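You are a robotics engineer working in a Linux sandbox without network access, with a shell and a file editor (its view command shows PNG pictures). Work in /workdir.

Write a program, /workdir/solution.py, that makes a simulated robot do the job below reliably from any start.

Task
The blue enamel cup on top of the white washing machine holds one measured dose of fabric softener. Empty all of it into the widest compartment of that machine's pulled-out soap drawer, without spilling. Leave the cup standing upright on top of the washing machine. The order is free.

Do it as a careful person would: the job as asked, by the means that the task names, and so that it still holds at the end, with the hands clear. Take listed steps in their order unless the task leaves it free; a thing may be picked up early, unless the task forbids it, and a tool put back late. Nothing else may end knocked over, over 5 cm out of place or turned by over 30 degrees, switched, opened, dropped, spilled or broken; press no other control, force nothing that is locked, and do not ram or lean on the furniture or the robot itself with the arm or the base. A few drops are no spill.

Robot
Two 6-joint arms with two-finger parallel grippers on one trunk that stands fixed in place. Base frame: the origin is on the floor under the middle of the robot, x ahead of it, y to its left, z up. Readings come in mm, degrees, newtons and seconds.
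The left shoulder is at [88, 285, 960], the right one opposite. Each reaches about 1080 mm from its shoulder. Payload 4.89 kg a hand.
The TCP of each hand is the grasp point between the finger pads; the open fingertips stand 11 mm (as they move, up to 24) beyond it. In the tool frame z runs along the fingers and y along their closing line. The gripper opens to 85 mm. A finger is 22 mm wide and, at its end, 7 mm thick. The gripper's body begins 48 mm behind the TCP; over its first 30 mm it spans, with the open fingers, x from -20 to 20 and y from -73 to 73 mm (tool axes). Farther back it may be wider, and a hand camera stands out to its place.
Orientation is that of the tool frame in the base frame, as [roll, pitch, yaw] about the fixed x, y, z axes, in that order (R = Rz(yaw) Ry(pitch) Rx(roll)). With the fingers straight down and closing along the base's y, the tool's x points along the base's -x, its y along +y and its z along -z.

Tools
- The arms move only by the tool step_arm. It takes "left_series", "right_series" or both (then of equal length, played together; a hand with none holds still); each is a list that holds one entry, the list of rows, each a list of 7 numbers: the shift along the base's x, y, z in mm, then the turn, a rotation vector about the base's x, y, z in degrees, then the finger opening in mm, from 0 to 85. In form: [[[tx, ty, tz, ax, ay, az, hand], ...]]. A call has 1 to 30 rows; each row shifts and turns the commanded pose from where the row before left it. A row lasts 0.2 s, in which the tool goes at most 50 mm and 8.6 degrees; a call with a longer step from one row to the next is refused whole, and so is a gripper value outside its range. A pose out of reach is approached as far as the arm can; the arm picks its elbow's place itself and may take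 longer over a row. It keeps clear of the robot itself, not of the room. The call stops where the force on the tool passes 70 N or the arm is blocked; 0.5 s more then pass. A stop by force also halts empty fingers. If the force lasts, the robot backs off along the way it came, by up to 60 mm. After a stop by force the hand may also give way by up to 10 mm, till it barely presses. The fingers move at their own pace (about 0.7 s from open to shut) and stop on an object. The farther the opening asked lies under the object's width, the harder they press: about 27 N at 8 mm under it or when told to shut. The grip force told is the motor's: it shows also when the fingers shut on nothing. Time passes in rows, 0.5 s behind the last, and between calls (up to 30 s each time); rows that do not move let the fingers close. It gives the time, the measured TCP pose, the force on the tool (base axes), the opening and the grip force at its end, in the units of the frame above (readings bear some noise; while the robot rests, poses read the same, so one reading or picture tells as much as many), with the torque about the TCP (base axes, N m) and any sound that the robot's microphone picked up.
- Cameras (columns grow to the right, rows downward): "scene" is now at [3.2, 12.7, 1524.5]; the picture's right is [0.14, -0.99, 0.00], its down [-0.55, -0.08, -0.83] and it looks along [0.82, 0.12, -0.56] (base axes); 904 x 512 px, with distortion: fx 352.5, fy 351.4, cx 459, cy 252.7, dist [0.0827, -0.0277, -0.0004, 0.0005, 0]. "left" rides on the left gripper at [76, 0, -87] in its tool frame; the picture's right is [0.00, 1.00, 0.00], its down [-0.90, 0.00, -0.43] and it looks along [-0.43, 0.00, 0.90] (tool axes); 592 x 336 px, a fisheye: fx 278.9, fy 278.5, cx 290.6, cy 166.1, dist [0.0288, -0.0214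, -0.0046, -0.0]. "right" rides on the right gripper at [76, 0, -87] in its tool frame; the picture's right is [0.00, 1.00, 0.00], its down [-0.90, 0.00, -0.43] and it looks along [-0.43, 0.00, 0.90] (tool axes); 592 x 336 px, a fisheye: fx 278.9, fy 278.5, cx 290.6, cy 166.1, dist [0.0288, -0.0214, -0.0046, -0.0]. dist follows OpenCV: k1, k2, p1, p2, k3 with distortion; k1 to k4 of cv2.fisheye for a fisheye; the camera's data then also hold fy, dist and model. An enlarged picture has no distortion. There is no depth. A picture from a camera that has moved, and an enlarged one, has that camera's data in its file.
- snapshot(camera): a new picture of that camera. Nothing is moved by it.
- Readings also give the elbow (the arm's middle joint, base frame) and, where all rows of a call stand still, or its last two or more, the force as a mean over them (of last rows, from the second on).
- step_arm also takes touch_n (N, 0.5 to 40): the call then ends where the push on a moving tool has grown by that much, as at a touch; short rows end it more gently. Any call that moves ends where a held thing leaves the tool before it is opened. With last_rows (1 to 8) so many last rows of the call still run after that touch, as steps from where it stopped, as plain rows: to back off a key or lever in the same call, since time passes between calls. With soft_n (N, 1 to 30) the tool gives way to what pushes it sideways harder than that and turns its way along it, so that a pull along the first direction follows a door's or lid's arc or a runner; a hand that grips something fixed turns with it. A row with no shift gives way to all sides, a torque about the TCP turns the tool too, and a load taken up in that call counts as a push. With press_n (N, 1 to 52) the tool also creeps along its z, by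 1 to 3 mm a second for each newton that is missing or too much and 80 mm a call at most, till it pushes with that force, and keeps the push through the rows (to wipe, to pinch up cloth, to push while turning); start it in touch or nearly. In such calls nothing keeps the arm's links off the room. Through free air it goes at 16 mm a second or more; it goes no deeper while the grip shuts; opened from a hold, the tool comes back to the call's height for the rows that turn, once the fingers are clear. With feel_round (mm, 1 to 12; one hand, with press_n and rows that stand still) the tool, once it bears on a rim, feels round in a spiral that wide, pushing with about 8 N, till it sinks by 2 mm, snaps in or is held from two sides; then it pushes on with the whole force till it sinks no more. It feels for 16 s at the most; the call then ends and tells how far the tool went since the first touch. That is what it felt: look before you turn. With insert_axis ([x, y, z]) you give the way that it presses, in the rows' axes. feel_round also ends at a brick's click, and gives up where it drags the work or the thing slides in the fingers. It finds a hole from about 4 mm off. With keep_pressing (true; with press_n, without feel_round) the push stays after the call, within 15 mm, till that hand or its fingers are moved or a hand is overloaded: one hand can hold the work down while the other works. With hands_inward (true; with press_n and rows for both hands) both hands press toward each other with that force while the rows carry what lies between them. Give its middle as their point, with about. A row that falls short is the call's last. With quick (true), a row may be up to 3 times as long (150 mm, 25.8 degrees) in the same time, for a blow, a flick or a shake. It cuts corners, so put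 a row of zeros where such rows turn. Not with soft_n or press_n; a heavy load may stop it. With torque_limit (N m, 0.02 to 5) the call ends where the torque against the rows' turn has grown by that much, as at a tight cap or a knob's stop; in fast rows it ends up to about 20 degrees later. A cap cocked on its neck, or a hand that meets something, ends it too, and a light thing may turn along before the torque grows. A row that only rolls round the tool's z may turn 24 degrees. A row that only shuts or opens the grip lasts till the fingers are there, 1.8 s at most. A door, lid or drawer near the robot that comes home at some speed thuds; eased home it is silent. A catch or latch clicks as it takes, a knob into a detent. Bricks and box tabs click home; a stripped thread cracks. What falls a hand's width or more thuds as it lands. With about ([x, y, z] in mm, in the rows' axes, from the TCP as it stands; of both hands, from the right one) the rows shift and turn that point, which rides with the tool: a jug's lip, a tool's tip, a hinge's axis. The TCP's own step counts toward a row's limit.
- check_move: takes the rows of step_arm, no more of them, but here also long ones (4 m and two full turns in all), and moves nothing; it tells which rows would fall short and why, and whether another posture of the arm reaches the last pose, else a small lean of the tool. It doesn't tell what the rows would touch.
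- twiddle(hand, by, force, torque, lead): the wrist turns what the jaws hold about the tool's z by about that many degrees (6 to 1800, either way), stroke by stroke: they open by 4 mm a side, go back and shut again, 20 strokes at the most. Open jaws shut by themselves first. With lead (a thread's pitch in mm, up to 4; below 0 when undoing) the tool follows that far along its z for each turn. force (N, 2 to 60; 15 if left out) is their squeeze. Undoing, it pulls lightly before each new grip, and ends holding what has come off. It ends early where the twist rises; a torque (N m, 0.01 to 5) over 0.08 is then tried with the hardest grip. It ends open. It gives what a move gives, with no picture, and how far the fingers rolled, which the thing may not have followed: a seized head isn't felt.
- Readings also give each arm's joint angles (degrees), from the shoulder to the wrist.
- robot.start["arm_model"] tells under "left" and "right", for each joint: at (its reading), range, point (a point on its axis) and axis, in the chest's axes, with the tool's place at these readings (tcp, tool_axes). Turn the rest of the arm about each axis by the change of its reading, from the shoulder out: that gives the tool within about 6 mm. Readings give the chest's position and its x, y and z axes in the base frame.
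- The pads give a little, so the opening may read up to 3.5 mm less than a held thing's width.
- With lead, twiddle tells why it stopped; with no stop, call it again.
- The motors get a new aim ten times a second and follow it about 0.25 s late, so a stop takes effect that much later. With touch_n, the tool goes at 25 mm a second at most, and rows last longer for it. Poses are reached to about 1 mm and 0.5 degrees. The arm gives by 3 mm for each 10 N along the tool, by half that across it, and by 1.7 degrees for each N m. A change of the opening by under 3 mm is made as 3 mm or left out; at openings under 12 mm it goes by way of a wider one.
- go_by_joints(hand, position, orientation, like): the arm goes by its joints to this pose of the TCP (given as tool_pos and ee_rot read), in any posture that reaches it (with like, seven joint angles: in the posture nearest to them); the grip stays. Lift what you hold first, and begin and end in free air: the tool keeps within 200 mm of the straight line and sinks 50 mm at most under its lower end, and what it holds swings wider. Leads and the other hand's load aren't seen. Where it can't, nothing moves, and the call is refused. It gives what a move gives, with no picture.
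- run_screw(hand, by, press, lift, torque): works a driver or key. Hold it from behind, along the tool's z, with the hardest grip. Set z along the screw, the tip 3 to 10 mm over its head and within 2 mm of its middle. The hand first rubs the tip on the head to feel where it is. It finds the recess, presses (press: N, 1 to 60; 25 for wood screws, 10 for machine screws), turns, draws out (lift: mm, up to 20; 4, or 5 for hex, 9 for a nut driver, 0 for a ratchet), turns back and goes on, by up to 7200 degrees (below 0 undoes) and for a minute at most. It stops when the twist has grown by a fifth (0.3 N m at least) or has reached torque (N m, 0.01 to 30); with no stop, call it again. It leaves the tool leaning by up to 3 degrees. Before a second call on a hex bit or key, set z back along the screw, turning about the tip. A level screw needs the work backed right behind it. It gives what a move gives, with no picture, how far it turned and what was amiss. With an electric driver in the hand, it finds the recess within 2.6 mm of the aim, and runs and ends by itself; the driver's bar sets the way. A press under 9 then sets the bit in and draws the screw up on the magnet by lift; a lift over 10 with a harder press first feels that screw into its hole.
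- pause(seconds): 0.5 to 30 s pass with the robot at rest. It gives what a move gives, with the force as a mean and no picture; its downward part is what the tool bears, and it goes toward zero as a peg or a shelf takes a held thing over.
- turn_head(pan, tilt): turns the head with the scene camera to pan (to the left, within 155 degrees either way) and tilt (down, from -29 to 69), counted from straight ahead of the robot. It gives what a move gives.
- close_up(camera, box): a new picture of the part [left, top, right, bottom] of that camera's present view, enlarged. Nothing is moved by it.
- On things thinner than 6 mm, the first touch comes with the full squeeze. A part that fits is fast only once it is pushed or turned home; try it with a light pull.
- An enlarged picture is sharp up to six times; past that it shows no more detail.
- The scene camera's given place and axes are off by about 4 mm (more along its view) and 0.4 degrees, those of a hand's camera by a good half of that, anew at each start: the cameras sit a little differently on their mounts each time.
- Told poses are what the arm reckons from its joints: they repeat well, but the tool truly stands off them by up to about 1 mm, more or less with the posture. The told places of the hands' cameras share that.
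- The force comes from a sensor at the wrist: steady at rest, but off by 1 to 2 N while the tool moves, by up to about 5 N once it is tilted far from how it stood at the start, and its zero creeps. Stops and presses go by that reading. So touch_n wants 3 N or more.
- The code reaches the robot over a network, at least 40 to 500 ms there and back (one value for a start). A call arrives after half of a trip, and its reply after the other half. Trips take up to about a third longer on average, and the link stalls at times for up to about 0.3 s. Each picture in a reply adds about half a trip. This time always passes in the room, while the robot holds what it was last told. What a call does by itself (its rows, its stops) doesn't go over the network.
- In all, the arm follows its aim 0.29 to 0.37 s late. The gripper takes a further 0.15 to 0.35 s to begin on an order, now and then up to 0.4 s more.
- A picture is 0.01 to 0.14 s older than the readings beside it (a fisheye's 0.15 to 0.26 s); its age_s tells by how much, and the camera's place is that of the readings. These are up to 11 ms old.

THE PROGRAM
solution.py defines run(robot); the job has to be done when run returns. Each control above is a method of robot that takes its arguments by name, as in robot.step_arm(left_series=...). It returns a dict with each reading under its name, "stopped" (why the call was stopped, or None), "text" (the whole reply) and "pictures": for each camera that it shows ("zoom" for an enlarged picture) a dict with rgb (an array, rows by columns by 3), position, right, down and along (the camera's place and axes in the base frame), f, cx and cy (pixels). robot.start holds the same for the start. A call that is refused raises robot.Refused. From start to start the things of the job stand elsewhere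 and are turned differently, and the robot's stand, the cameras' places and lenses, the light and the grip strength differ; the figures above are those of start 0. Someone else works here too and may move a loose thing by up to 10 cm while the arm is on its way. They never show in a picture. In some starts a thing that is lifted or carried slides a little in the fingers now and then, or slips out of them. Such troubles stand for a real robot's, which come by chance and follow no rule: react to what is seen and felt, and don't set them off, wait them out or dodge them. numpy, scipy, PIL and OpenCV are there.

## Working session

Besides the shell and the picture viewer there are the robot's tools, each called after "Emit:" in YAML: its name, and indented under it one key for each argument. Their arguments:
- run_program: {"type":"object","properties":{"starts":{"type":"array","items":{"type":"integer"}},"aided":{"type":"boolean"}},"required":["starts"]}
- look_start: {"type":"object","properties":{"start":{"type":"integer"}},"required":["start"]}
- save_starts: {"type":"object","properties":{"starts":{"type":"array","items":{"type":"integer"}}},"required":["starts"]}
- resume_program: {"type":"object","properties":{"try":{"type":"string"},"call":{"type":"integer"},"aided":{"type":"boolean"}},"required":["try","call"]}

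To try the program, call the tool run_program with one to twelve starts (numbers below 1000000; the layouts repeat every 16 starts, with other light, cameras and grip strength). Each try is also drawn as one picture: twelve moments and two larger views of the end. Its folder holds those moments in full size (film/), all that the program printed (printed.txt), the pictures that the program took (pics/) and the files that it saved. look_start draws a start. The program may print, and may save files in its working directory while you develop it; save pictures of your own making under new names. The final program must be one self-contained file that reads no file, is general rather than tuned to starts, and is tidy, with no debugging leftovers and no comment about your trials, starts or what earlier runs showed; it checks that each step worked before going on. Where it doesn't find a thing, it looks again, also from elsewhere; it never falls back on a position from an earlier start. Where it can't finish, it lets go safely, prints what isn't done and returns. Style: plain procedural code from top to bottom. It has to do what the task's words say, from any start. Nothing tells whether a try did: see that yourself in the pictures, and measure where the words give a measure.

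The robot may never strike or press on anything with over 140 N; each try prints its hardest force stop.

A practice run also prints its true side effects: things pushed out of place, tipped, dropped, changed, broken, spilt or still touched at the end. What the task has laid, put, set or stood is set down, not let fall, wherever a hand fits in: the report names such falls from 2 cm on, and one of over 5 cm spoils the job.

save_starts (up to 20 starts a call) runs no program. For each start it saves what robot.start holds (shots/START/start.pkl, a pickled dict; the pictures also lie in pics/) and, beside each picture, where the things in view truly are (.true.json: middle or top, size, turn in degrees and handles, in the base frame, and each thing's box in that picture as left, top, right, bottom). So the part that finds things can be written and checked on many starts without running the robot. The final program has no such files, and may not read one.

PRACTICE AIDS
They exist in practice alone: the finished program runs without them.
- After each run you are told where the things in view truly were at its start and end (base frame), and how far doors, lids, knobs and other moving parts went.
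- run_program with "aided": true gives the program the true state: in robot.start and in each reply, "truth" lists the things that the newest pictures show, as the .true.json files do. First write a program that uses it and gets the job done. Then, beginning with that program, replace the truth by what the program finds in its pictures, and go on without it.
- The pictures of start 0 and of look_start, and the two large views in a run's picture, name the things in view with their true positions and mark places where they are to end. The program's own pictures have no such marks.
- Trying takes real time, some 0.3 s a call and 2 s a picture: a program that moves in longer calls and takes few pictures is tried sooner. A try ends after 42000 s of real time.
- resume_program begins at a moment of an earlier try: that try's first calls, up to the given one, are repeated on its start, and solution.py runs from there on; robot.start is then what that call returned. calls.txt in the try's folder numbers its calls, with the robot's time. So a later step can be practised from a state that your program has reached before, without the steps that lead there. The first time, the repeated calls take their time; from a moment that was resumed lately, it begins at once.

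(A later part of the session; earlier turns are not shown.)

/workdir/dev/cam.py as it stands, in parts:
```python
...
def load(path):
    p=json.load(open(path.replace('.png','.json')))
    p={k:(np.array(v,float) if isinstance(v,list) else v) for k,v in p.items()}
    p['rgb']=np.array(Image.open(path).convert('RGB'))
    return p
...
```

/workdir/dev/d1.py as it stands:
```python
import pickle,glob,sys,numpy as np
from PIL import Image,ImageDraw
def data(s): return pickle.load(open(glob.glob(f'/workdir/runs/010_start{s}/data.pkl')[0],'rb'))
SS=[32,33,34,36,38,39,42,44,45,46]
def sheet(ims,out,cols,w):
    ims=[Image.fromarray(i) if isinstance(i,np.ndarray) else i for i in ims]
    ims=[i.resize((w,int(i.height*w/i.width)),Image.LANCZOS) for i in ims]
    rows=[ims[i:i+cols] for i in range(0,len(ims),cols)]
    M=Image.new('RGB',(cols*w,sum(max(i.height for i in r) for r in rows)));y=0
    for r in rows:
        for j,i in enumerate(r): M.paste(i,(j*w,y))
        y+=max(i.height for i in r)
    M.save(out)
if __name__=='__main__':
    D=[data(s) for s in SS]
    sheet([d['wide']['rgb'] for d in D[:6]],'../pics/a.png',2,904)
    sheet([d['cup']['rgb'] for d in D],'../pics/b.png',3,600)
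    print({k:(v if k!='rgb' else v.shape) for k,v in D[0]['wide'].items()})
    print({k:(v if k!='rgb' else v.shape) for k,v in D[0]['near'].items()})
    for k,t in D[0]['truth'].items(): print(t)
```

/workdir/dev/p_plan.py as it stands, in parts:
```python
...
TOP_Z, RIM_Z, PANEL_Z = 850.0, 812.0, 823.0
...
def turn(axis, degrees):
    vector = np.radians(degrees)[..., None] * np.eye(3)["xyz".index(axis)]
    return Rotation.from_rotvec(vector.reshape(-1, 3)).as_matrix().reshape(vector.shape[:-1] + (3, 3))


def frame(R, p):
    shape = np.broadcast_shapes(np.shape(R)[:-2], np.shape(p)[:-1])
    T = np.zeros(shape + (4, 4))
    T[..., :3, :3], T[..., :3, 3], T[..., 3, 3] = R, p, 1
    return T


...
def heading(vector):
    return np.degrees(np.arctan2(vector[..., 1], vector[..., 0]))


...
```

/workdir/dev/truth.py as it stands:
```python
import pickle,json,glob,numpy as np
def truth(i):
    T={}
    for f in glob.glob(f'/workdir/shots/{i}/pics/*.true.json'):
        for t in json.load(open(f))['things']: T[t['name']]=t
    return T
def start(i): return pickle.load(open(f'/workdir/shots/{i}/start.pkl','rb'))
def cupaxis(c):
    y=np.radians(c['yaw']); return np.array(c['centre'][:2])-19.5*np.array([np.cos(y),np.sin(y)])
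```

View /workdir/pics/a.png

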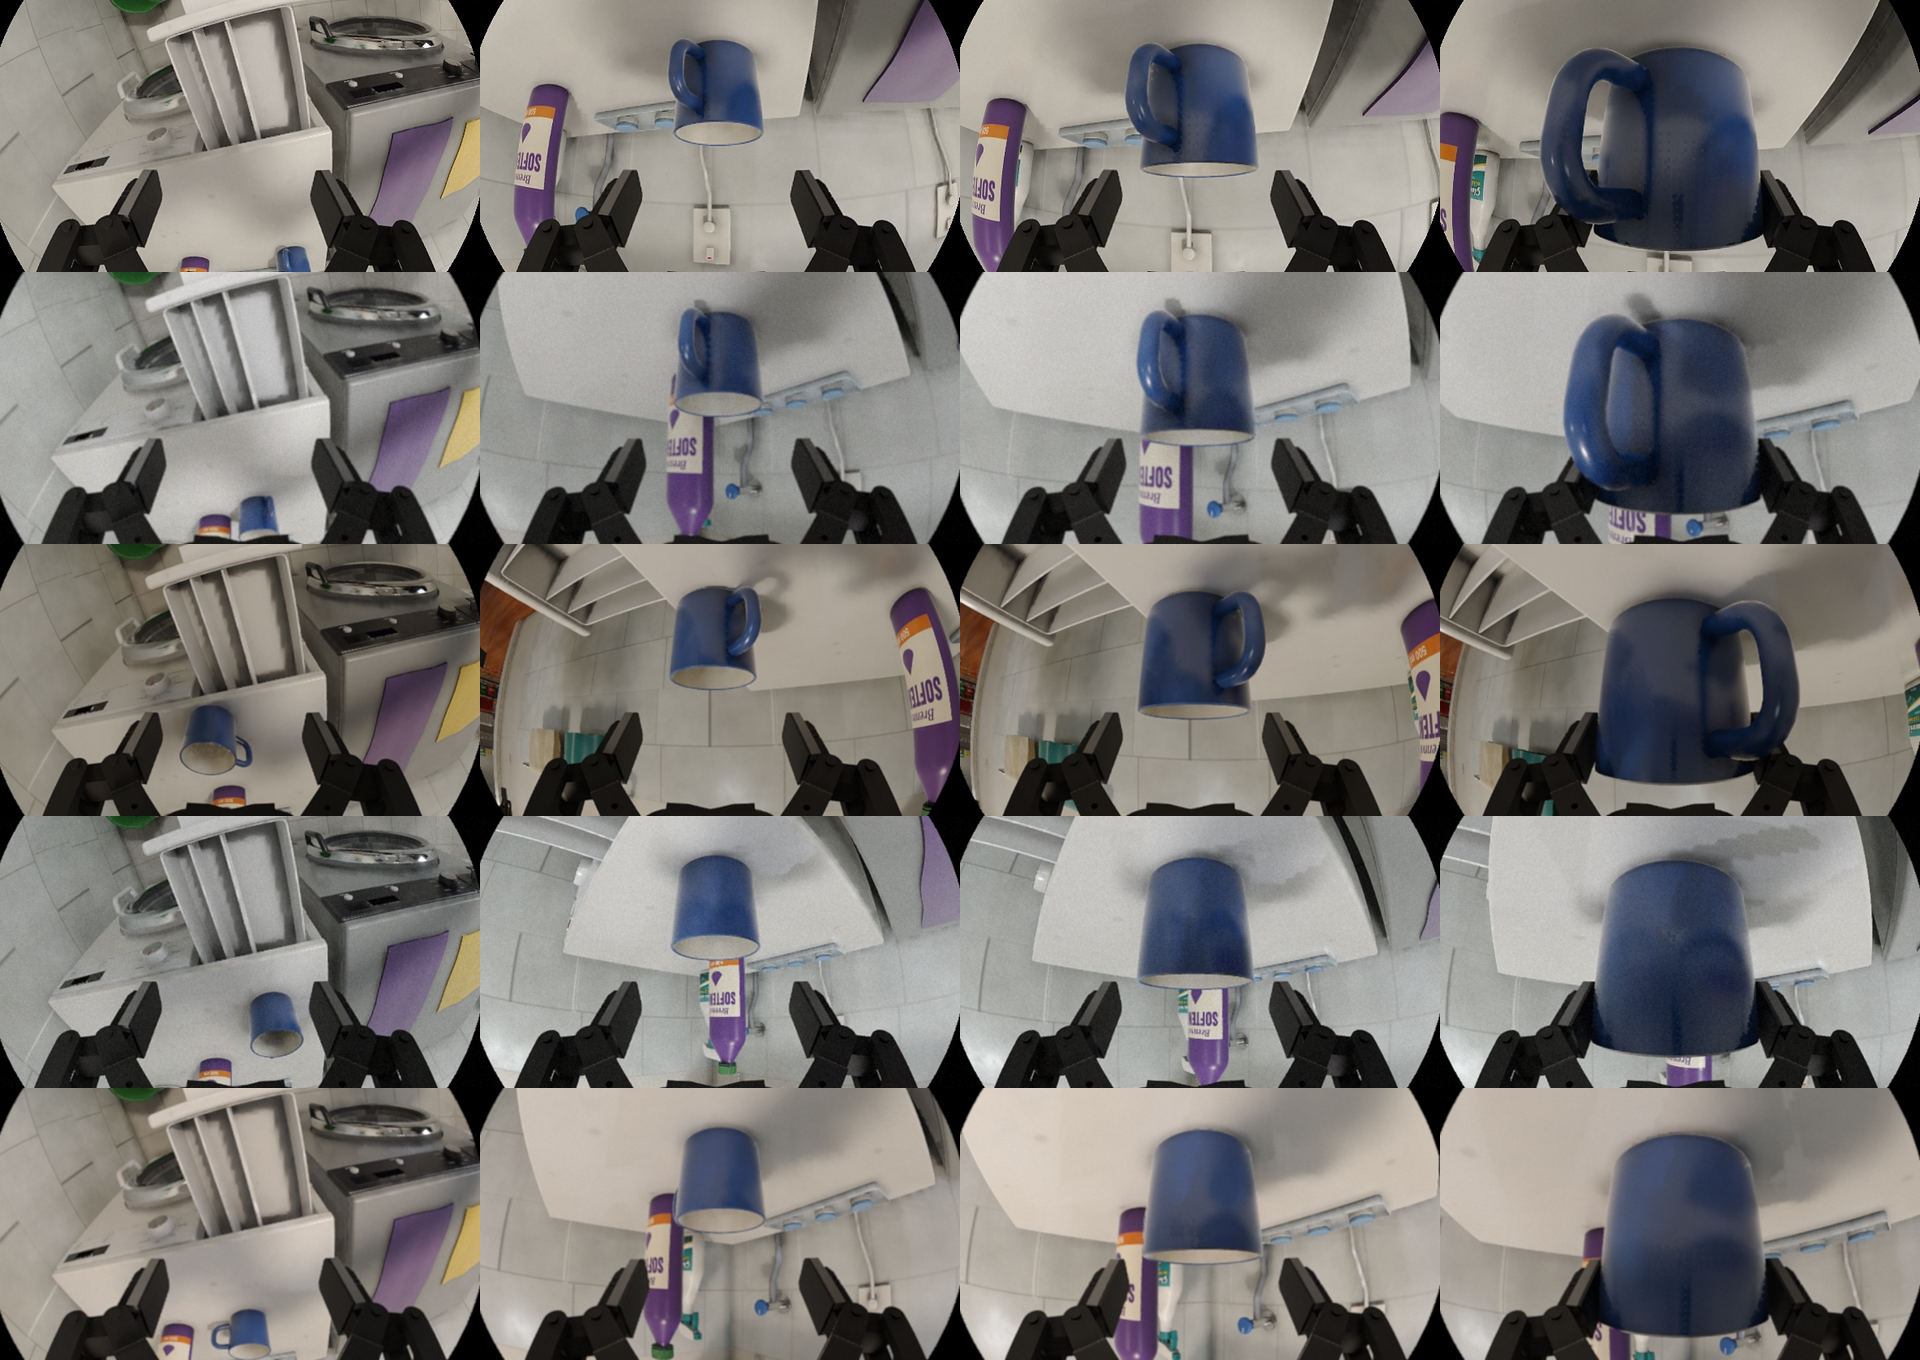

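View /workdir/pics/b.png

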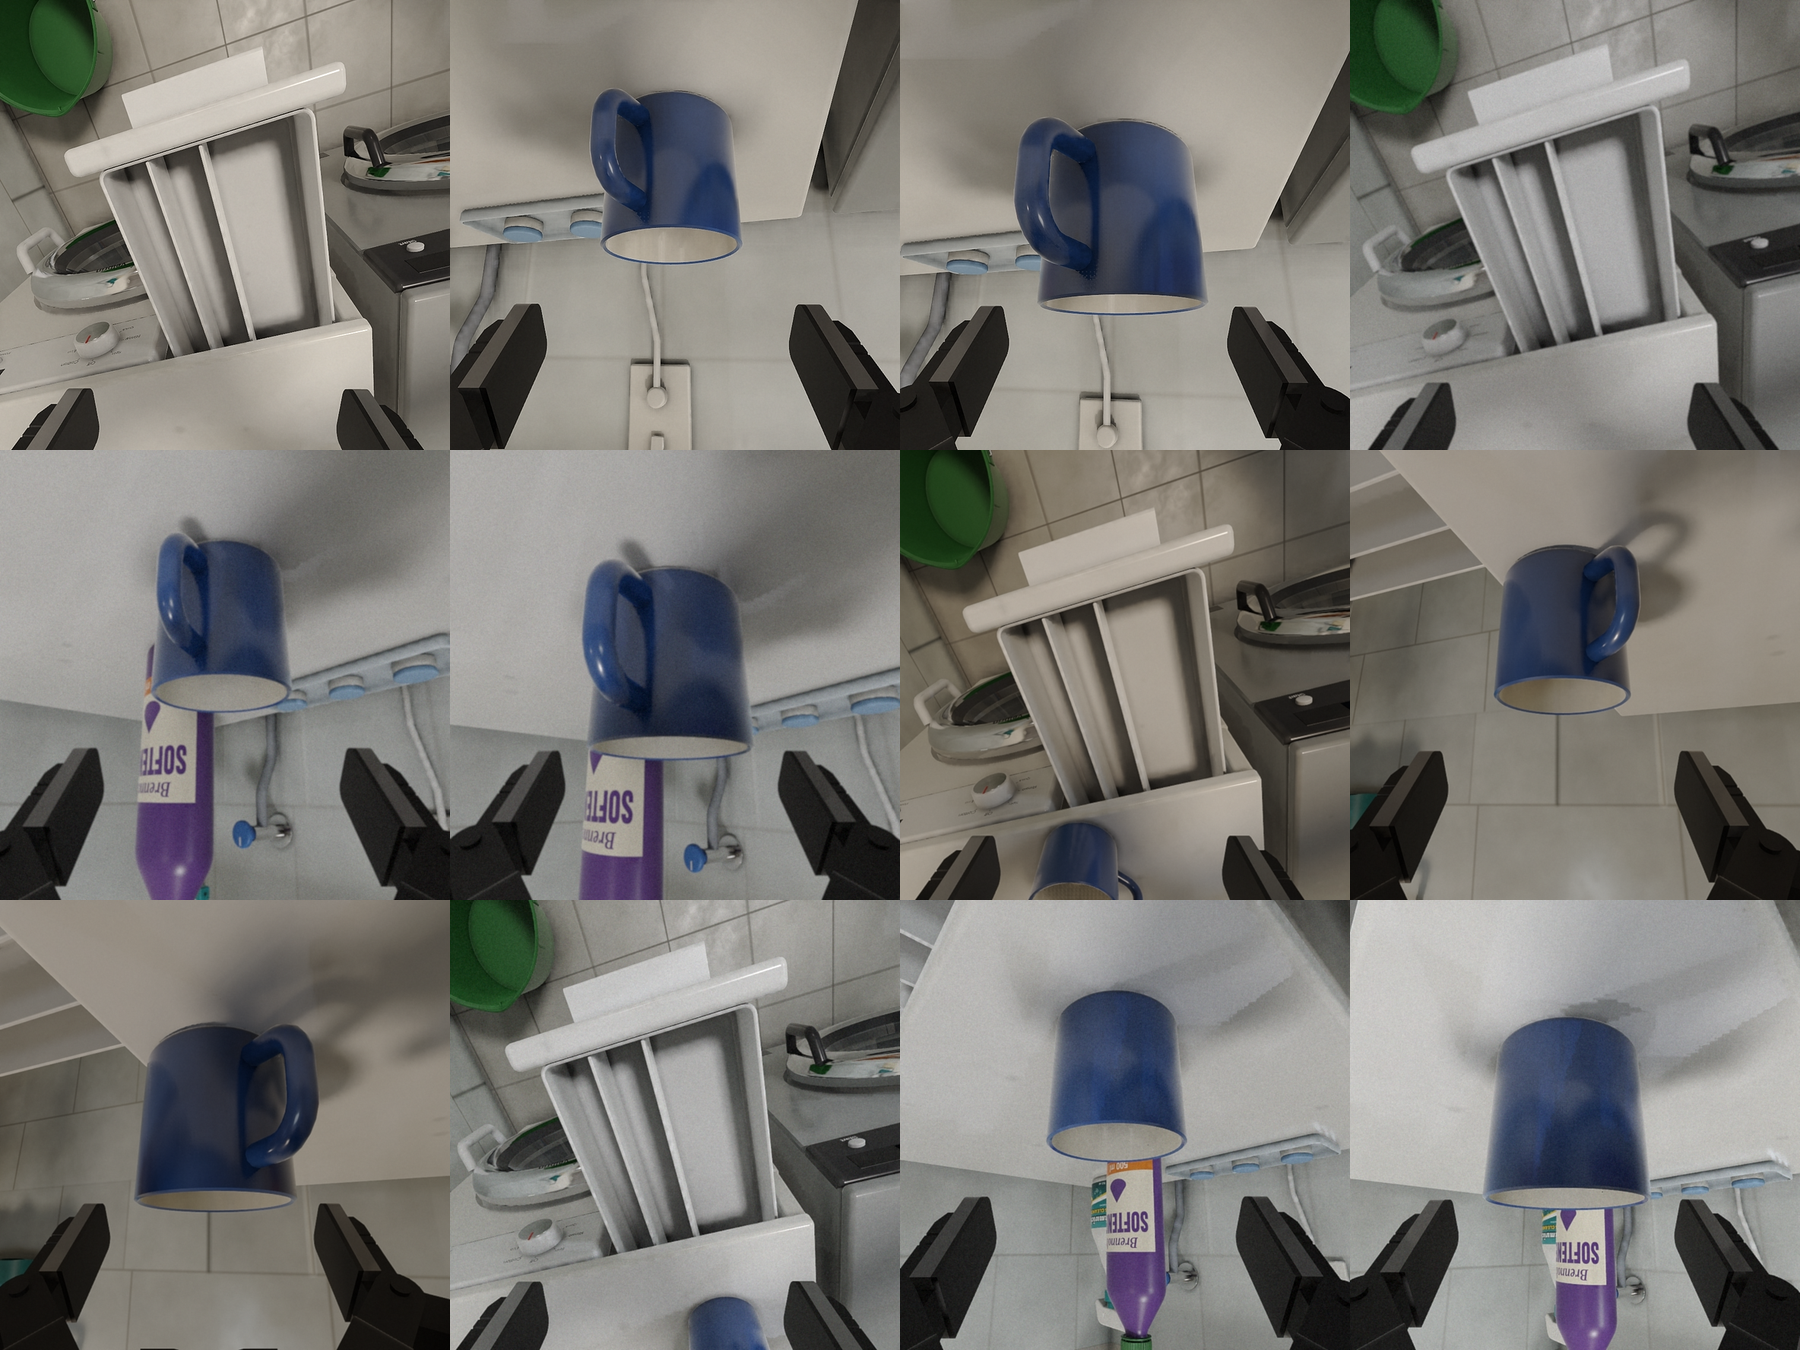

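```bash
cd /workdir/dev; cat > p_see.py <<'E'
import cv2
from scipy.optimize import least_squares
from p_plan import *

MACHINE_EDGES = ([(TOP_Z, u, -2, 150, 0) for u in (-35, 110, 260, 405)]
                 + [(TOP_Z, u, v, 0, 180) for u in (-112, 483) for v in (95, 275, 455)]
                 + [(RIM_Z, u, v, 0, 75) for u in (-86, 86) for v in (-135, -60)]
                 + [(PANEL_Z, u, v, 100, 0) for u in (-50, 50) for v in (-203, -185)])


def project(picture, points):
    x, y, z = ((points - picture["position"]) @ picture[axis] for axis in ("right", "down", "along"))
    off_axis = np.hypot(x, y) + 1e-9
    t, terms = np.arctan2(off_axis, z), list(picture.get("dist", []))
    if picture.get("model") != "fisheye":
        t, terms = np.tan(np.minimum(t, 1.05)), terms[:2]
    scale = t * np.polyval(terms[::-1] + [1], t * t) / off_axis
    return np.stack([picture["cx"] + picture["f"] * x * scale, picture["cy"] + picture.get("fy", picture["f"]) * y * scale], -1)


def sample(image, pixels):
    return cv2.remap(image, pixels.astype(np.float32), None, cv2.INTER_LINEAR, borderMode=cv2.BORDER_REPLICATE)


def log_colours(picture, blur=0.7):
    return np.log(cv2.GaussianBlur(picture["rgb"].astype(np.float32), (0, 0), blur) + 10)


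def flat_view(picture, image, T, us, vs, z):
    grid = np.stack(np.broadcast_arrays(us, vs[:, None], z), -1)
    return sample(image, project(picture, grid @ T[:3, :3].T + T[:3, 3]))


def match_machine(picture, guess, edges, reach, turns, step):
    grey = log_colours(picture).mean(-1)
    n = int(reach / step)
    us, vs = (step * np.arange(min(e[i] for e in edges) // step - n - 60 // step, max(e[i] for e in edges) // step + n + 60 // step) for i in (1, 2))
    best = -1, guess
    for angle in turns:
        T = guess @ frame(turn("z", angle), np.zeros(3))
        views = {z: flat_view(picture, grey, T, us, vs, z) for z in {e[0] for e in edges}}
        total = 0
        for z, u, v, long_u, long_v in edges:
            i, j = np.searchsorted(vs, v - step / 2), np.searchsorted(us, u - step / 2)
            slope = cv2.Sobel(views[z], -1, int(long_u == 0), int(long_v == 0), scale=1 / 4)
            line = np.abs(cv2.blur(slope, (int(long_u / step) | 1, int(long_v / step) | 1)))
            total = total + cv2.GaussianBlur(line / (line + 0.08), (0, 0), 0.8)[i - n:i + n + 1, j - n:j + n + 1]
        i, j = np.unravel_index(total.argmax(), total.shape)
        if total[i, j] / len(edges) > best[0]:
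            best = total[i, j] / len(edges), T @ frame(np.eye(3), step * np.array([j - n, i - n, 0.0]))
    return best
E
cat > t_mach.py <<'E'
from d1 import *
from p_see import *
import time
np.set_printoptions(precision=2,suppress=True)
U=turn('z',np.float64(-45))
def Mtrue(d): return frame(U,np.array([*d['truth']['washing machine top']['top'][:2],0])+U@[-185.5,-275,0])
def err(M,T): E=np.linalg.inv(T)@M; return np.r_[E[:2,3],heading(E[:3,0])]
if __name__=='__main__':
  D=[data(s) for s in SS]+[pickle.load(open(f,'rb')) for f in sorted(glob.glob('/workdir/runs/006*/data.pkl'))]
  for d in D:
    t=time.process_time();T=Mtrue(d)
    s,M=match_machine(d['wide'],frame(np.eye(3),np.array([800,50,0.])),MACHINE_EDGES,400,np.arange(-80,81,4.),6)
    t1=time.process_time()-t
    s2,M2=match_machine(d['wide'],M,MACHINE_EDGES,24,np.arange(-3,3.1,.5),2)
    print(f'{s:.2f}',err(M,T),f'{s2:.2f}',err(M2,T),f'{t1:.1f} {time.process_time()-t:.1f}')
E
python t_mach.py
python - <<'E'
import sys; sys.path.insert(0,'/workdir/dev')
from truth import *
from p_see import *
for i in range(32):
    s=start(i);o=[]
    for h in ('left','right'):
        p=s['pictures'][h];R=Rotation.from_euler('xyz',s[h+'_ee_rot'],degrees=True).as_matrix()
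        o+=[p['f'],np.round(R.T@(p['position']-s[h+'_tool_pos'])),np.round(s[h+'_tool_pos']),np.round(s[h+'_ee_rot'])]
    print(i,*o,s['head pan, tilt'],s['pictures']['scene']['f'])
E
```

```text
0.58 [ 3.88 -6.84  1.  ] 0.50 [1.88 5.16 0.  ] 0.8 1.7
0.54 [ -0.04 -11.28  -3.  ] 0.46 [1.96 4.72 0.  ] 0.9 1.6
0.60 [ 1.6  -7.92  1.  ] 0.56 [ -0.4  -11.92   0.  ] 0.8 1.6
0.54 [  3.67 -44.34   1.  ] 0.42 [  3.67 -54.34   0.  ] 0.8 1.6
0.57 [ -0.51 -13.79   1.  ] 0.48 [-4.51 -1.79  0.  ] 0.9 1.8
0.62 [ -8.01 -62.55   1.  ] 0.49 [ -8.11 -56.55   1.  ] 0.9 1.7
0.62 [-11.46 -73.99   1.  ] 0.50 [-11.98 -53.99   1.5 ] 0.8 1.6
0.60 [ -5.88 -49.88   1.  ] 0.50 [ -7.95 -45.92   1.  ] 0.8 1.6
0.63 [-18.5 -14.1   1. ] 0.49 [-12.51 -13.89   2.  ] 0.8 1.6
0.55 [ 5.28 -1.68  1.  ] 0.47 [3.25 2.3  0.5 ] 0.8 1.7
0.63 [  3.99 -12.84   1.  ] 0.54 [  3.99 -12.84   0.  ] 0.9 1.7
0.62 [-18.5 -14.1   1. ] 0.50 [-14.44 -15.96   2.  ] 0.8 1.6
0.58 [-125.16   89.31   89.  ] 0.47 [-149.16   81.31   90.  ] 0.7 1.5
0.61 [  2.65 -67.91   1.  ] 0.48 [  2.23 -51.91   1.5 ] 0.8 1.6
0.59 [-0.61 -7.79  1.  ] 0.48 [-2.61  8.21  0.  ] 0.9 1.7
0.59 [  3.15 -14.35   1.  ] 0.52 [  1.22 -18.38   1.  ] 0.8 1.7
0 278.9 [ 75.  -0. -87.] [ 430.  359. 1167.] [-180.    0. -180.] 278.9 [ 76.  -0. -87.] [ 385.  -49. 1206.] [-180.    0. -180.] [8.1, 33.9] 352.5
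1 278.9 [ 76.  -1. -87.] [ 483.  284. 1134.] [ 180.    0. -180.] 278.9 [ 76.   0. -87.] [ 549. -113. 1108.] [ 180.    0. -180.] [15.8, 38.5] 315.5
2 278.9 [ 75.   0. -87.] [ 498.  258. 1179.] [-180.    0. -180.] 278.9 [ 76.  -0. -88.] [ 542. -141. 1162.] [180.   0. 180.] [-11.8, 52.9] 370.5
3 278.9 [ 75.  -0. -87.] [ 472.  372. 1122.] [-180.    0. -180.] 278.9 [ 76.  -0. -88.] [ 463. -105. 1175.] [-180.    0. -180.] [-5.1, 41.7] 381.8
4 278.9 [ 76.  -1. -87.] [ 572.  429. 1198.] [-180.    0. -180.] 278.9 [ 76.   0. -87.] [ 464.  -96. 1182.] [180.   0. 180.] [14.8, 35.6] 372.0
5 278.9 [ 75.  -0. -87.] [ 466.  312. 1160.] [ 180.    0. -180.] 278.9 [ 76.   0. -87.] [ 467.  -82. 1172.] [-180.    0. -180.] [21.0, 40.7] 365.1
6 278.9 [ 75.  -1. -87.] [ 535.  291. 1205.] [ 180.    0. -180.] 278.9 [ 76.   0. -87.] [ 540. -149. 1110.] [180.   0. 180.] [-11.1, 39.9] 360.6
7 278.9 [ 75.  -0. -87.] [ 475.  300. 1143.] [ 180.    0. -180.] 278.9 [ 76.   0. -87.] [ 458. -122. 1193.] [ 180.    0. -180.] [3.4, 43.4] 414.7
8 278.9 [ 75.   0. -87.] [ 503.  317. 1176.] [-180.    0. -180.] 278.9 [ 76.   0. -87.] [ 545. -131. 1111.] [-180.    0. -180.] [-4.9, 37.7] 320.1
9 278.9 [ 75.  -0. -87.] [ 567.  373. 1124.] [180.   0. 180.] 278.9 [ 76.   0. -87.] [ 530. -182. 1151.] [ 180.    0. -180.] [-1.2, 42.2] 408.5
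10 278.9 [ 75.   0. -87.] [ 586.  312. 1186.] [180.   0. 180.] 278.9 [ 76.  -0. -87.] [ 541. -148. 1152.] [-180.    0. -180.] [-0.5, 41.1] 397.7
11 278.9 [ 76.   0. -87.] [ 540.  386. 1215.] [-180.    0. -180.] 278.9 [ 76.  -0. -87.] [ 464.  -99. 1175.] [180.   0. 180.] [14.1, 37.2] 347.8
12 278.9 [ 75.  -1. -88.] [ 562.  334. 1208.] [180.   0. 180.] 278.9 [ 76.   0. -88.] [ 458. -124. 1212.] [-180.    0.  180.] [11.4, 49.4] 337.8
13 278.9 [ 75.  -0. -87.] [ 563.  287. 1111.] [180.   0. 180.] 278.9 [ 76.  -0. -87.] [ 612. -275. 1133.] [ 180.    0. -180.] [-16.7, 47.8] 314.1
14 278.9 [ 76.  -0. -87.] [ 623.  382. 1125.] [180.   0. 180.] 278.9 [ 76.   0. -87.] [ 456. -130. 1213.] [180.   0. 180.] [-2.3, 42.4] 382.0
15 278.9 [ 76.  -0. -87.] [ 510.  351. 1206.] [180.   0. 180.] 278.9 [ 76.   0. -87.] [ 459. -121. 1214.] [-180.    0.  180.] [9.9, 38.4] 344.9
16 278.9 [ 76.  -1. -87.] [ 615.  400. 1119.] [-180.   -0.  180.] 278.9 [ 76.   1. -87.] [ 544. -135. 1126.] [ 180.    0. -180.] [-2.2, 41.5] 371.4
17 278.9 [ 75.  -0. -87.] [ 468.  309. 1199.] [-180.    0.  180.] 278.9 [ 76.  -0. -88.] [ 465.  -91. 1190.] [-180.    0. -180.] [10.5, 38.9] 379.0
18 278.9 [ 76.  -0. -87.] [ 494.  264. 1153.] [ 180.   -0. -180.] 278.9 [ 76.  -0. -87.] [ 553.  -92. 1122.] [-180.    0. -180.] [-12.3, 53.5] 324.0
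19 278.9 [ 75.   1. -87.] [ 617.  336. 1132.] [-180.    0. -180.] 278.9 [ 76.  -0. -88.] [ 550. -107. 1128.] [-180.    0. -180.] [-2.8, 35.8] 316.2
20 278.9 [ 76.  -0. -87.] [ 608.  431. 1128.] [-180.    0. -180.] 278.9 [ 76.   0. -88.] [ 468.  -81. 1170.] [180.   0. 180.] [10.5, 48.1] 395.7
21 278.9 [ 76.   1. -87.] [ 628.  461. 1126.] [ 180.    0. -180.] 278.9 [ 76.  -0. -87.] [ 553.  -93. 1131.] [180.   0. 180.] [-7.2, 54.8] 326.1
22 278.9 [ 76.   0. -87.] [ 619.  464. 1134.] [-180.    0. -180.] 278.9 [ 75.  -0. -87.] [ 535. -167. 1166.] [180.   0. 180.] [-11.5, 51.8] 340.5
23 278.9 [ 76.  -0. -87.] [ 456.  327. 1188.] [180.   0. 180.] 278.9 [ 76.   0. -87.] [ 544. -138. 1122.] [180.   0. 180.] [-14.4, 53.4] 313.1
24 278.9 [ 76.  -1. -87.] [ 535.  454. 1183.] [ 180.    0. -180.] 278.9 [ 76.   0. -88.] [ 544. -133. 1160.] [-180.    0. -180.] [-6.7, 52.1] 328.8
25 278.9 [ 76.   1. -87.] [ 472.  302. 1144.] [180.  -0. 180.] 278.9 [ 76.  -0. -87.] [ 546. -129. 1121.] [180.   0. 180.] [22.1, 53.2] 352.3
26 278.9 [ 76.  -0. -87.] [ 537.  292. 1111.] [-180.    0. -180.] 278.9 [ 75.   0. -87.] [ 618. -259. 1107.] [-180.    0. -180.] [-18.9, 36.1] 325.4
27 278.9 [ 75.   1. -87.] [ 553.  540. 1115.] [180.   0. 180.] 278.9 [ 76.  -0. -87.] [ 464.  -97. 1179.] [-180.    0. -180.] [1.5, 44.4] 347.7
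28 278.9 [ 76.   1. -87.] [ 581.  392. 1124.] [ 180.    0. -180.] 278.9 [ 75.  -0. -88.] [ 464.  -98. 1185.] [-180.    0.  180.] [-0.1, 39.6] 417.1
29 278.9 [ 76.   0. -87.] [ 652.  359. 1124.] [-180.    0.  180.] 278.9 [ 76.  -0. -87.] [ 530. -186. 1173.] [180.   0. 180.] [1.4, 46.0] 316.2
30 278.9 [ 76.  -0. -87.] [ 547.  455. 1172.] [ 180.    0. -180.] 278.9 [ 76.   0. -87.] [ 473.  -41. 1172.] [-180.    0. -180.] [23.7, 42.3] 365.3
31 278.9 [ 76.  -1. -87.] [ 478.  357. 1157.] [180.  -0. 180.] 278.9 [ 76.   0. -87.] [ 535. -169. 1123.] [-180.    0. -180.] [19.9, 36.6] 364.8
```

```bash
cd /workdir/dev; cat > v3.py <<'E'
from t_mach import *
D=[data(s) for s in SS]
ims=[]
for d in D[:4]:
    T=Mtrue(d)
    us,vs=np.arange(-200,560,1.6),np.arange(600,-260,-1.6)
    im=flat_view(d['wide'],d['wide']['rgb'],T,us,vs,850.).copy()
    def dot(u,v): cv2.circle(im,(int((u+200)/1.6),int((600-v)/1.6)),2,(255,0,0),-1)
    for u in(-112,483):
        for v in (0,550): dot(u,v)
    ims.append(im)
for k in ('wide','drawer_zoom'):
  for d in D[:4]:
    T=Mtrue(d)
    us,vs=np.arange(-150,150,.6),np.arange(50,-250,-.6)
    im=flat_view(d[k],d[k]['rgb'],T,us,vs,812.).copy()
    def dot(u,v): cv2.circle(im,(int((u+150)/.6),int((50-v)/.6)),2,(255,0,0),-1)
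    for u in(-86,0,44,86):
        for v in (0,-90,-181): dot(u,v)
    ims.append(im)
sheet(ims,'../pics/a.png',4,475)
E
python v3.py
```

```text
(no output)
```

View /workdir/pics/a.png

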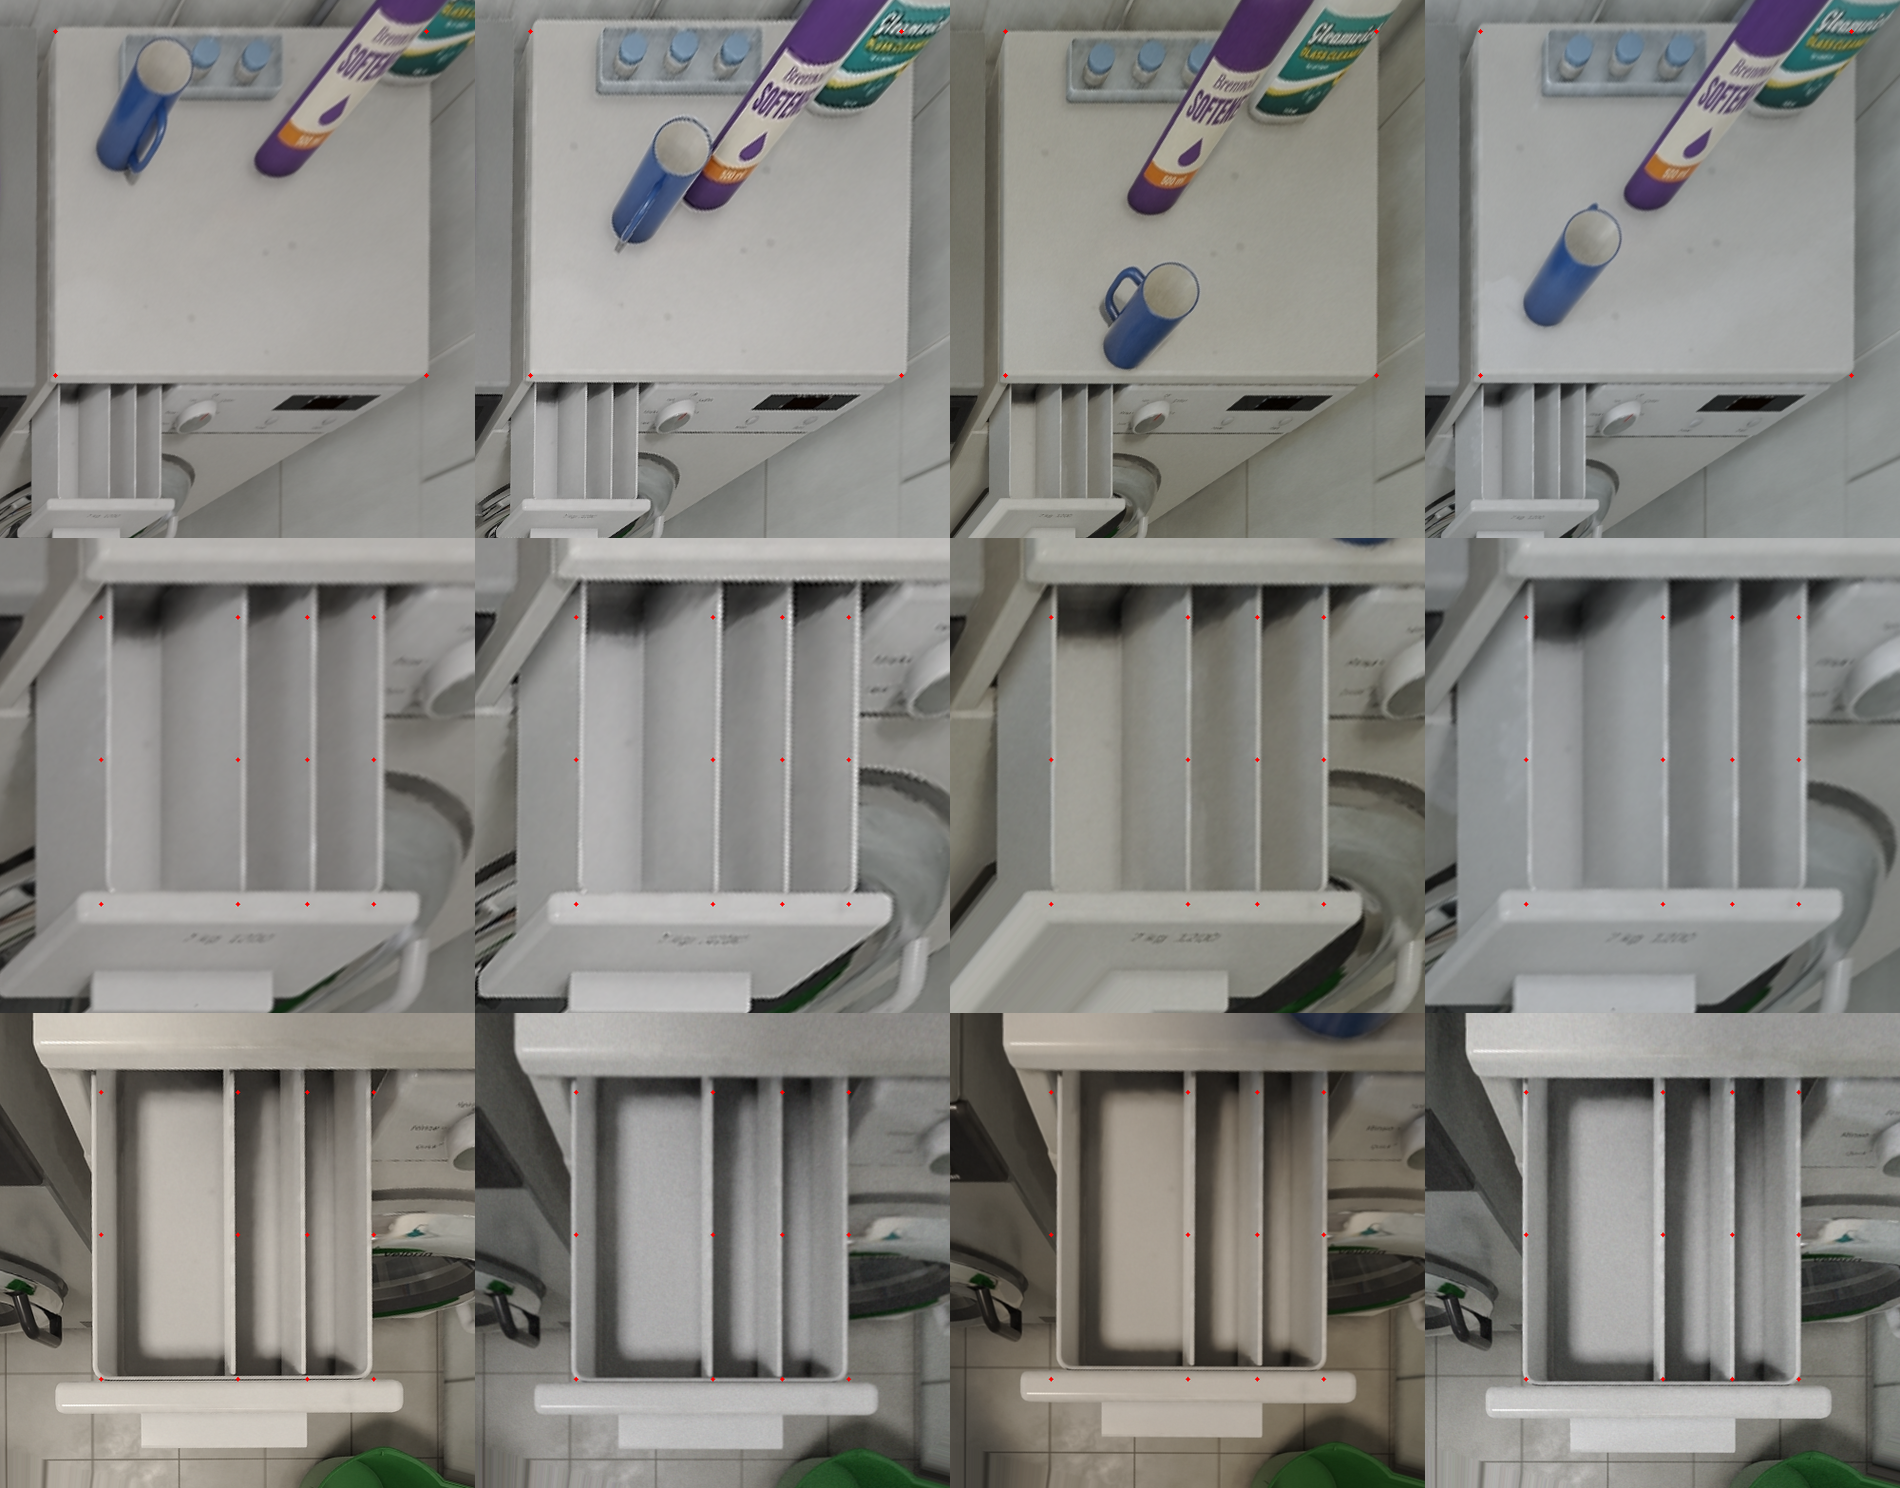

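```bash
cd /workdir/dev; python - <<'E'
import re
s=open('p_see.py').read()
a=s.index('MACHINE_EDGES');b=s.index('def project')
s=s[:a]+'''DRAWER_EDGES = ([(RIM_Z, u, v, 0, 75, 0) for u in (-86, 86) for v in (-130, -50)]
                + [(835, u, 0, 80, 0, 1) for u in (-43, 43)] + [(PANEL_Z, u, -185, 80, 0, -1) for u in (-43, 43)])
TOP_EDGES = ([(835, u, 0, 170, 0, 1) for u in (200, 380)] + [(TOP_Z, u, 550, 150, 0, -1) for u in (-30, 200)]
             + [(TOP_Z, u, v, 0, 180, sign) for u, sign in ((-112, 1), (483, -1)) for v in (95, 275)])


'''+s[b:]
a=s.index('def match_machine')
s=s[:a]+'''def ridge(view, wide):
    return view - np.maximum(np.roll(view, wide, -1), np.roll(view, -wide, -1))


def match_machine(picture, guess, edges, reach, turns, step):
    grey = log_colours(picture).mean(-1)
    n = int(reach / step)
    us, vs = (step * np.arange((min(e[i] for e in edges) - 95) // step - n, (max(e[i] for e in edges) + 95) // step + n) for i in (1, 2))
    best = -1, guess
    for angle in turns:
        T = guess @ frame(turn("z", angle), np.zeros(3))
        views = {z: flat_view(picture, grey, T, us, vs, z) for z in {e[0] for e in edges}}
        total = 0
        for z, u, v, long_u, long_v, sign in edges:
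            view = cv2.blur(views[z], (int(long_u / step) | 1, int(long_v / step) | 1))
            line = sign * cv2.Sobel(view, -1, int(long_u == 0), int(long_v == 0), scale=1 / 4) if sign else 2 * ridge(view, round(5 / step))
            i, j = np.searchsorted(vs, v - step / 2), np.searchsorted(us, u - step / 2)
            line = np.maximum(line[i - n:i + n + 1, j - n:j + n + 1], 0)
            total = total + line / (line + 0.03 * step ** 0.5)
        total = cv2.GaussianBlur(total, (0, 0), 0.8) / len(edges)
        i, j = np.unravel_index(total.argmax(), total.shape)
        if total[i, j] > best[0]:
            best = total[i, j], T @ frame(np.eye(3), step * np.array([j - n, i - n, 0.0]))
    return best
'''
open('p_see.py','w').write(s)
E
cat > t_mach.py <<'E'
from d1 import *
from p_see import *
import time
np.set_printoptions(precision=1,suppress=True)
U=turn('z',np.float64(-45))
def Mtrue(d): return frame(U,np.array([*d['truth']['washing machine top']['top'][:2],0])+U@[-185.5,-275,0])
def err(M,T): E=np.linalg.inv(T)@M; return np.r_[E[:2,3],heading(E[:3,0])]
def alld():
  D=[data(s) for s in SS]+[pickle.load(open(f,'rb')) for f in sorted(glob.glob('/workdir/runs/006*/data.pkl'))]
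  for d in D:
    if 'drawerzoom' in d: d['drawer_zoom']=d['drawerzoom']
  return D
if __name__=='__main__':
  for d in alld():
    t=time.process_time();T=Mtrue(d)
    s,M=match_machine(d['wide'],frame(np.eye(3),np.array([800,50,0.])),DRAWER_EDGES+TOP_EDGES,400,np.arange(-79,81,3.),5)
    t1=time.process_time()-t
    s2,M2=match_machine(d['wide'],M,DRAWER_EDGES+TOP_EDGES,24,np.arange(-3,3.1,.5),2)
    s3,M3=match_machine(d['drawer_zoom'],M2,DRAWER_EDGES,25,np.arange(-2,2.1,.5),1)
    sb,Mb=match_machine(d['wide'],frame(np.eye(3),np.array([1000,600,0.])),DRAWER_EDGES+TOP_EDGES,300,np.arange(-79,81,3.),5)
    print(f'{s:.2f}',err(M,T),f'{s2:.2f}',err(M2,T),f'{s3:.2f}',err(M3,T),f'{t1:.1f} {time.process_time()-t:.1f} false {sb:.2f}')
E
python t_mach.py
```

```text
0.53 [0.4 1.4 2. ] 0.61 [4.4 3.4 0. ] 0.83 [-4.6 -0.7  0.5] 2.2 5.5 false 0.20
0.44 [-0.3  4.6  2. ] 0.48 [3.7 4.6 0. ] 0.72 [-1.3 -4.3 -0.5] 2.3 5.4 false 0.24
0.54 [-0.   3.6  2. ] 0.64 [-0.   1.6  0. ] 0.62 [-24.9   7.2  -1.5] 2.3 5.7 false 0.24
0.51 [-1.5  6.8  2. ] 0.53 [0.5 4.8 0.5] 0.80 [-1.5 -5.2  0. ] 2.4 5.8 false 0.27
0.54 [-4.9 -5.6  2. ] 0.59 [-2.9 -3.6  0. ] 0.85 [-8.9 -0.6  0.5] 2.2 5.6 false 0.21
0.50 [-10.8 -13.5   2. ] 0.49 [ -8.8 -13.5   0.5] 0.84 [ 0.1 -4.4  0.5] 2.3 5.6 false 0.27
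0.51 [-14.7 -10.9   2. ] 0.51 [-12.7 -10.9   1.5] 0.68 [-3.7  7.1  0. ] 2.2 5.6 false 0.23
0.57 [-10.1  -0.7   2. ] 0.63 [-8.1 -2.7  0.5] 0.84 [ 0.9 -1.7  0. ] 2.2 5.6 false 0.23
0.50 [-15.1  -0.9   2. ] 0.46 [-15.1   1.1   2. ] 0.86 [-0.1 -2.8  0.5] 2.2 5.5 false 0.23
0.52 [4.7 4.8 2. ] 0.54 [4.8 2.8 1.5] 0.81 [ 0.9 -8.3  0.5] 2.2 5.6 false 0.22
0.55 [5.4 1.5 2. ] 0.62 [ 5.4 -0.5  0. ] 0.67 [-0.6  4.6 -0.5] 2.2 5.6 false 0.27
0.51 [-15.1  -0.9   2. ] 0.48 [-14.9  -4.9   2.5] 0.86 [-2.9 -3.8  0.5] 2.2 5.4 false 0.26
0.54 [-1.5  6.8  2. ] 0.57 [0.5 8.8 0. ] 0.72 [0.5 2.8 0. ] 2.3 5.5 false 0.28
0.49 [  0.5 -11.4   2. ] 0.54 [  0.6 -15.4   1. ] 0.79 [-0.4 -0.4  0. ] 2.2 5.4 false 0.24
0.56 [-0.3  4.6  2. ] 0.61 [-0.3  6.6  0.5] 0.85 [-0.3 -4.4  0. ] 2.2 5.4 false 0.23
0.54 [-1.2 -3.2  2. ] 0.56 [ 0.9 -7.1  1. ] 0.61 [0.9 3.9 0. ] 2.2 5.5 false 0.27
```

```bash
cd /workdir/dev; ls ../runs/010_start32 ../runs/010_start32/pics | head -40; head -c 1500 ../runs/010_start32/calls.txt; python - <<'E'
s=open('p_see.py').read()
a=s.index('DRAWER_EDGES');b=s.index('TOP_EDGES =')
s=s[:a]+'''DRAWER_EDGES = ([(RIM_Z, side * u, v, 0, 75, sign) for side in (-1, 1) for u, sign in ((86, 0), (88, -side)) for v in (-130, -50)]
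                + [(835, u, 0, 80, 0, 1) for u in (-43, 43)] + [(PANEL_Z, u, -185, 80, 0, -1) for u in (-43, 43)]
                + [(PANEL_Z, side * 107, -194, 0, 12, -side) for side in (-1, 1)] + [(TOP_Z, -112, 30, 0, 50, 1)])
'''+s[b:]
s+='''

def colour_masks(picture):
    colours = log_colours(picture)
    few = colours[::4, ::4].reshape(-1, 3)
    red, green, blue = np.moveaxis(colours - np.median(few[few.sum(1) >= np.percentile(few.sum(1), 65)], 0), -1, 0)
    enamel = (blue - red > 0.22) & (green - red > -0.03) & (blue - green > 0.13) & (red < -0.6)
    purple = (blue - green > 0.3) & (red - green > 0.15)
    return enamel.astype(np.float32), purple.astype(np.float32)
'''
open('p_see.py','w').write(s)
s=open('t_mach.py').read()
s=s.replace("    s2,M2=match_machine(d['wide'],M,DRAWER_EDGES+TOP_EDGES,24,np.arange(-3,3.1,.5),2)\n","    s2,M2=s,M\n").replace("25,np.arange(-2,2.1,.5),1)","30,np.arange(-4,4.1,.5),1)")
open('t_mach.py','w').write(s)
E
python t_mach.py
cat > v4.py <<'E'
from t_mach import *
D=[data(s) for s in SS]
ims=[]
for d in [D[i] for i in (0,1,2,5,7,9)]:
    for k in ('wide','cup','near','at'):
        e,p=colour_masks(d[k]);im=d[k]['rgb'].copy();im[e>0]=(0,255,255);im[p>0]=(255,0,255);ims.append(im)
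sheet(ims,'../pics/a.png',4,470)
E
python v4.py
```

```text
../runs/010_start32:
calls.txt
data.pkl
film
film.png
pics
printed.txt
solution.py

../runs/010_start32/pics:
000_left.json
000_left.png
000_right.json
000_right.png
000_scene.json
000_scene.png
005_scene.json
005_scene.png
006_zoom.json
006_zoom.png
007_zoom.json
007_zoom.png
009_left.json
009_left.png
010_zoom.json
010_zoom.png
013_left.json
013_left.png
014_zoom.json
014_zoom.png
016_left.json
016_left.png
017_zoom.json
017_zoom.png
020_left.json
020_left.png
1 6.4 s step_arm
2 8.8 s step_arm
3 10.1 s turn_head
4 10.2 s snapshot
5 10.4 s close_up
6 10.7 s close_up
7 14.7 s step_arm
8 14.8 s snapshot
9 15.1 s close_up
10 19.3 s step_arm
11 19.4 s snapshot
12 19.6 s close_up
13 21.4 s step_arm
14 21.6 s snapshot
15 21.8 s close_up
16 24.9 s step_arm
17 25.0 s snapshot
0.52 [0.4 1.4 2. ] 0.52 [0.4 1.4 2. ] 0.77 [-3.6 -0.6 -0.5] 2.7 5.9 false 0.27
0.46 [-0.3  4.6  2. ] 0.46 [-0.3  4.6  2. ] 0.74 [-2.3 -4.4  0. ] 2.7 5.9 false 0.30
0.52 [-5.   3.4  2. ] 0.52 [-5.   3.4  2. ] 0.51 [ 6.   7.3 -0.5] 2.5 5.9 false 0.36
0.51 [-1.5  6.8  2. ] 0.51 [-1.5  6.8  2. ] 0.76 [-0.5 -5.2  0. ] 2.4 5.7 false 0.31
0.51 [-4.9 -5.6  2. ] 0.51 [-4.9 -5.6  2. ] 0.81 [-7.9 -0.6  0. ] 2.5 6.0 false 0.30
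0.50 [-11.   -8.5   2. ] 0.50 [-11.   -8.5   2. ] 0.79 [ 1.  -4.5  0. ] 2.7 6.1 false 0.30
0.51 [-14.7 -10.9   2. ] 0.51 [-14.7 -10.9   2. ] 0.70 [-3.7  7.1  0. ] 2.4 5.9 false 0.26
0.54 [-10.1  -0.7   2. ] 0.54 [-10.1  -0.7   2. ] 0.80 [ 0.9 -1.7  0. ] 2.6 5.9 false 0.29
0.50 [-15.1  -0.9   2. ] 0.50 [-15.1  -0.9   2. ] 0.72 [ 0.9 -3.1 -0.5] 2.6 6.0 false 0.28
0.50 [4.7 4.8 2. ] 0.50 [4.7 4.8 2. ] 0.79 [ 1.7 -8.2  0. ] 2.9 6.4 false 0.28
0.53 [0.4 1.4 2. ] 0.53 [0.4 1.4 2. ] 0.72 [-0.6  4.4 -0.5] 2.5 5.9 false 0.28
0.52 [-15.1  -0.9   2. ] 0.52 [-15.1  -0.9   2. ] 0.78 [-2.1 -4.  -0.5] 2.7 6.1 false 0.30
0.53 [-1.5  6.8  2. ] 0.53 [-1.5  6.8  2. ] 0.75 [0.5 2.8 0. ] 2.8 6.3 false 0.33
0.49 [  0.5 -11.4   2. ] 0.49 [  0.5 -11.4   2. ] 0.81 [-0.5 -0.4  0. ] 2.6 6.1 false 0.32
0.53 [-5.3  4.4  2. ] 0.53 [-5.3  4.4  2. ] 0.80 [-0.3 -4.6  0. ] 2.7 6.0 false 0.30
0.53 [-1.2 -3.2  2. ] 0.53 [-1.2 -3.2  2. ] 0.66 [0.8 3.8 0. ] 2.7 6.2 false 0.32
```

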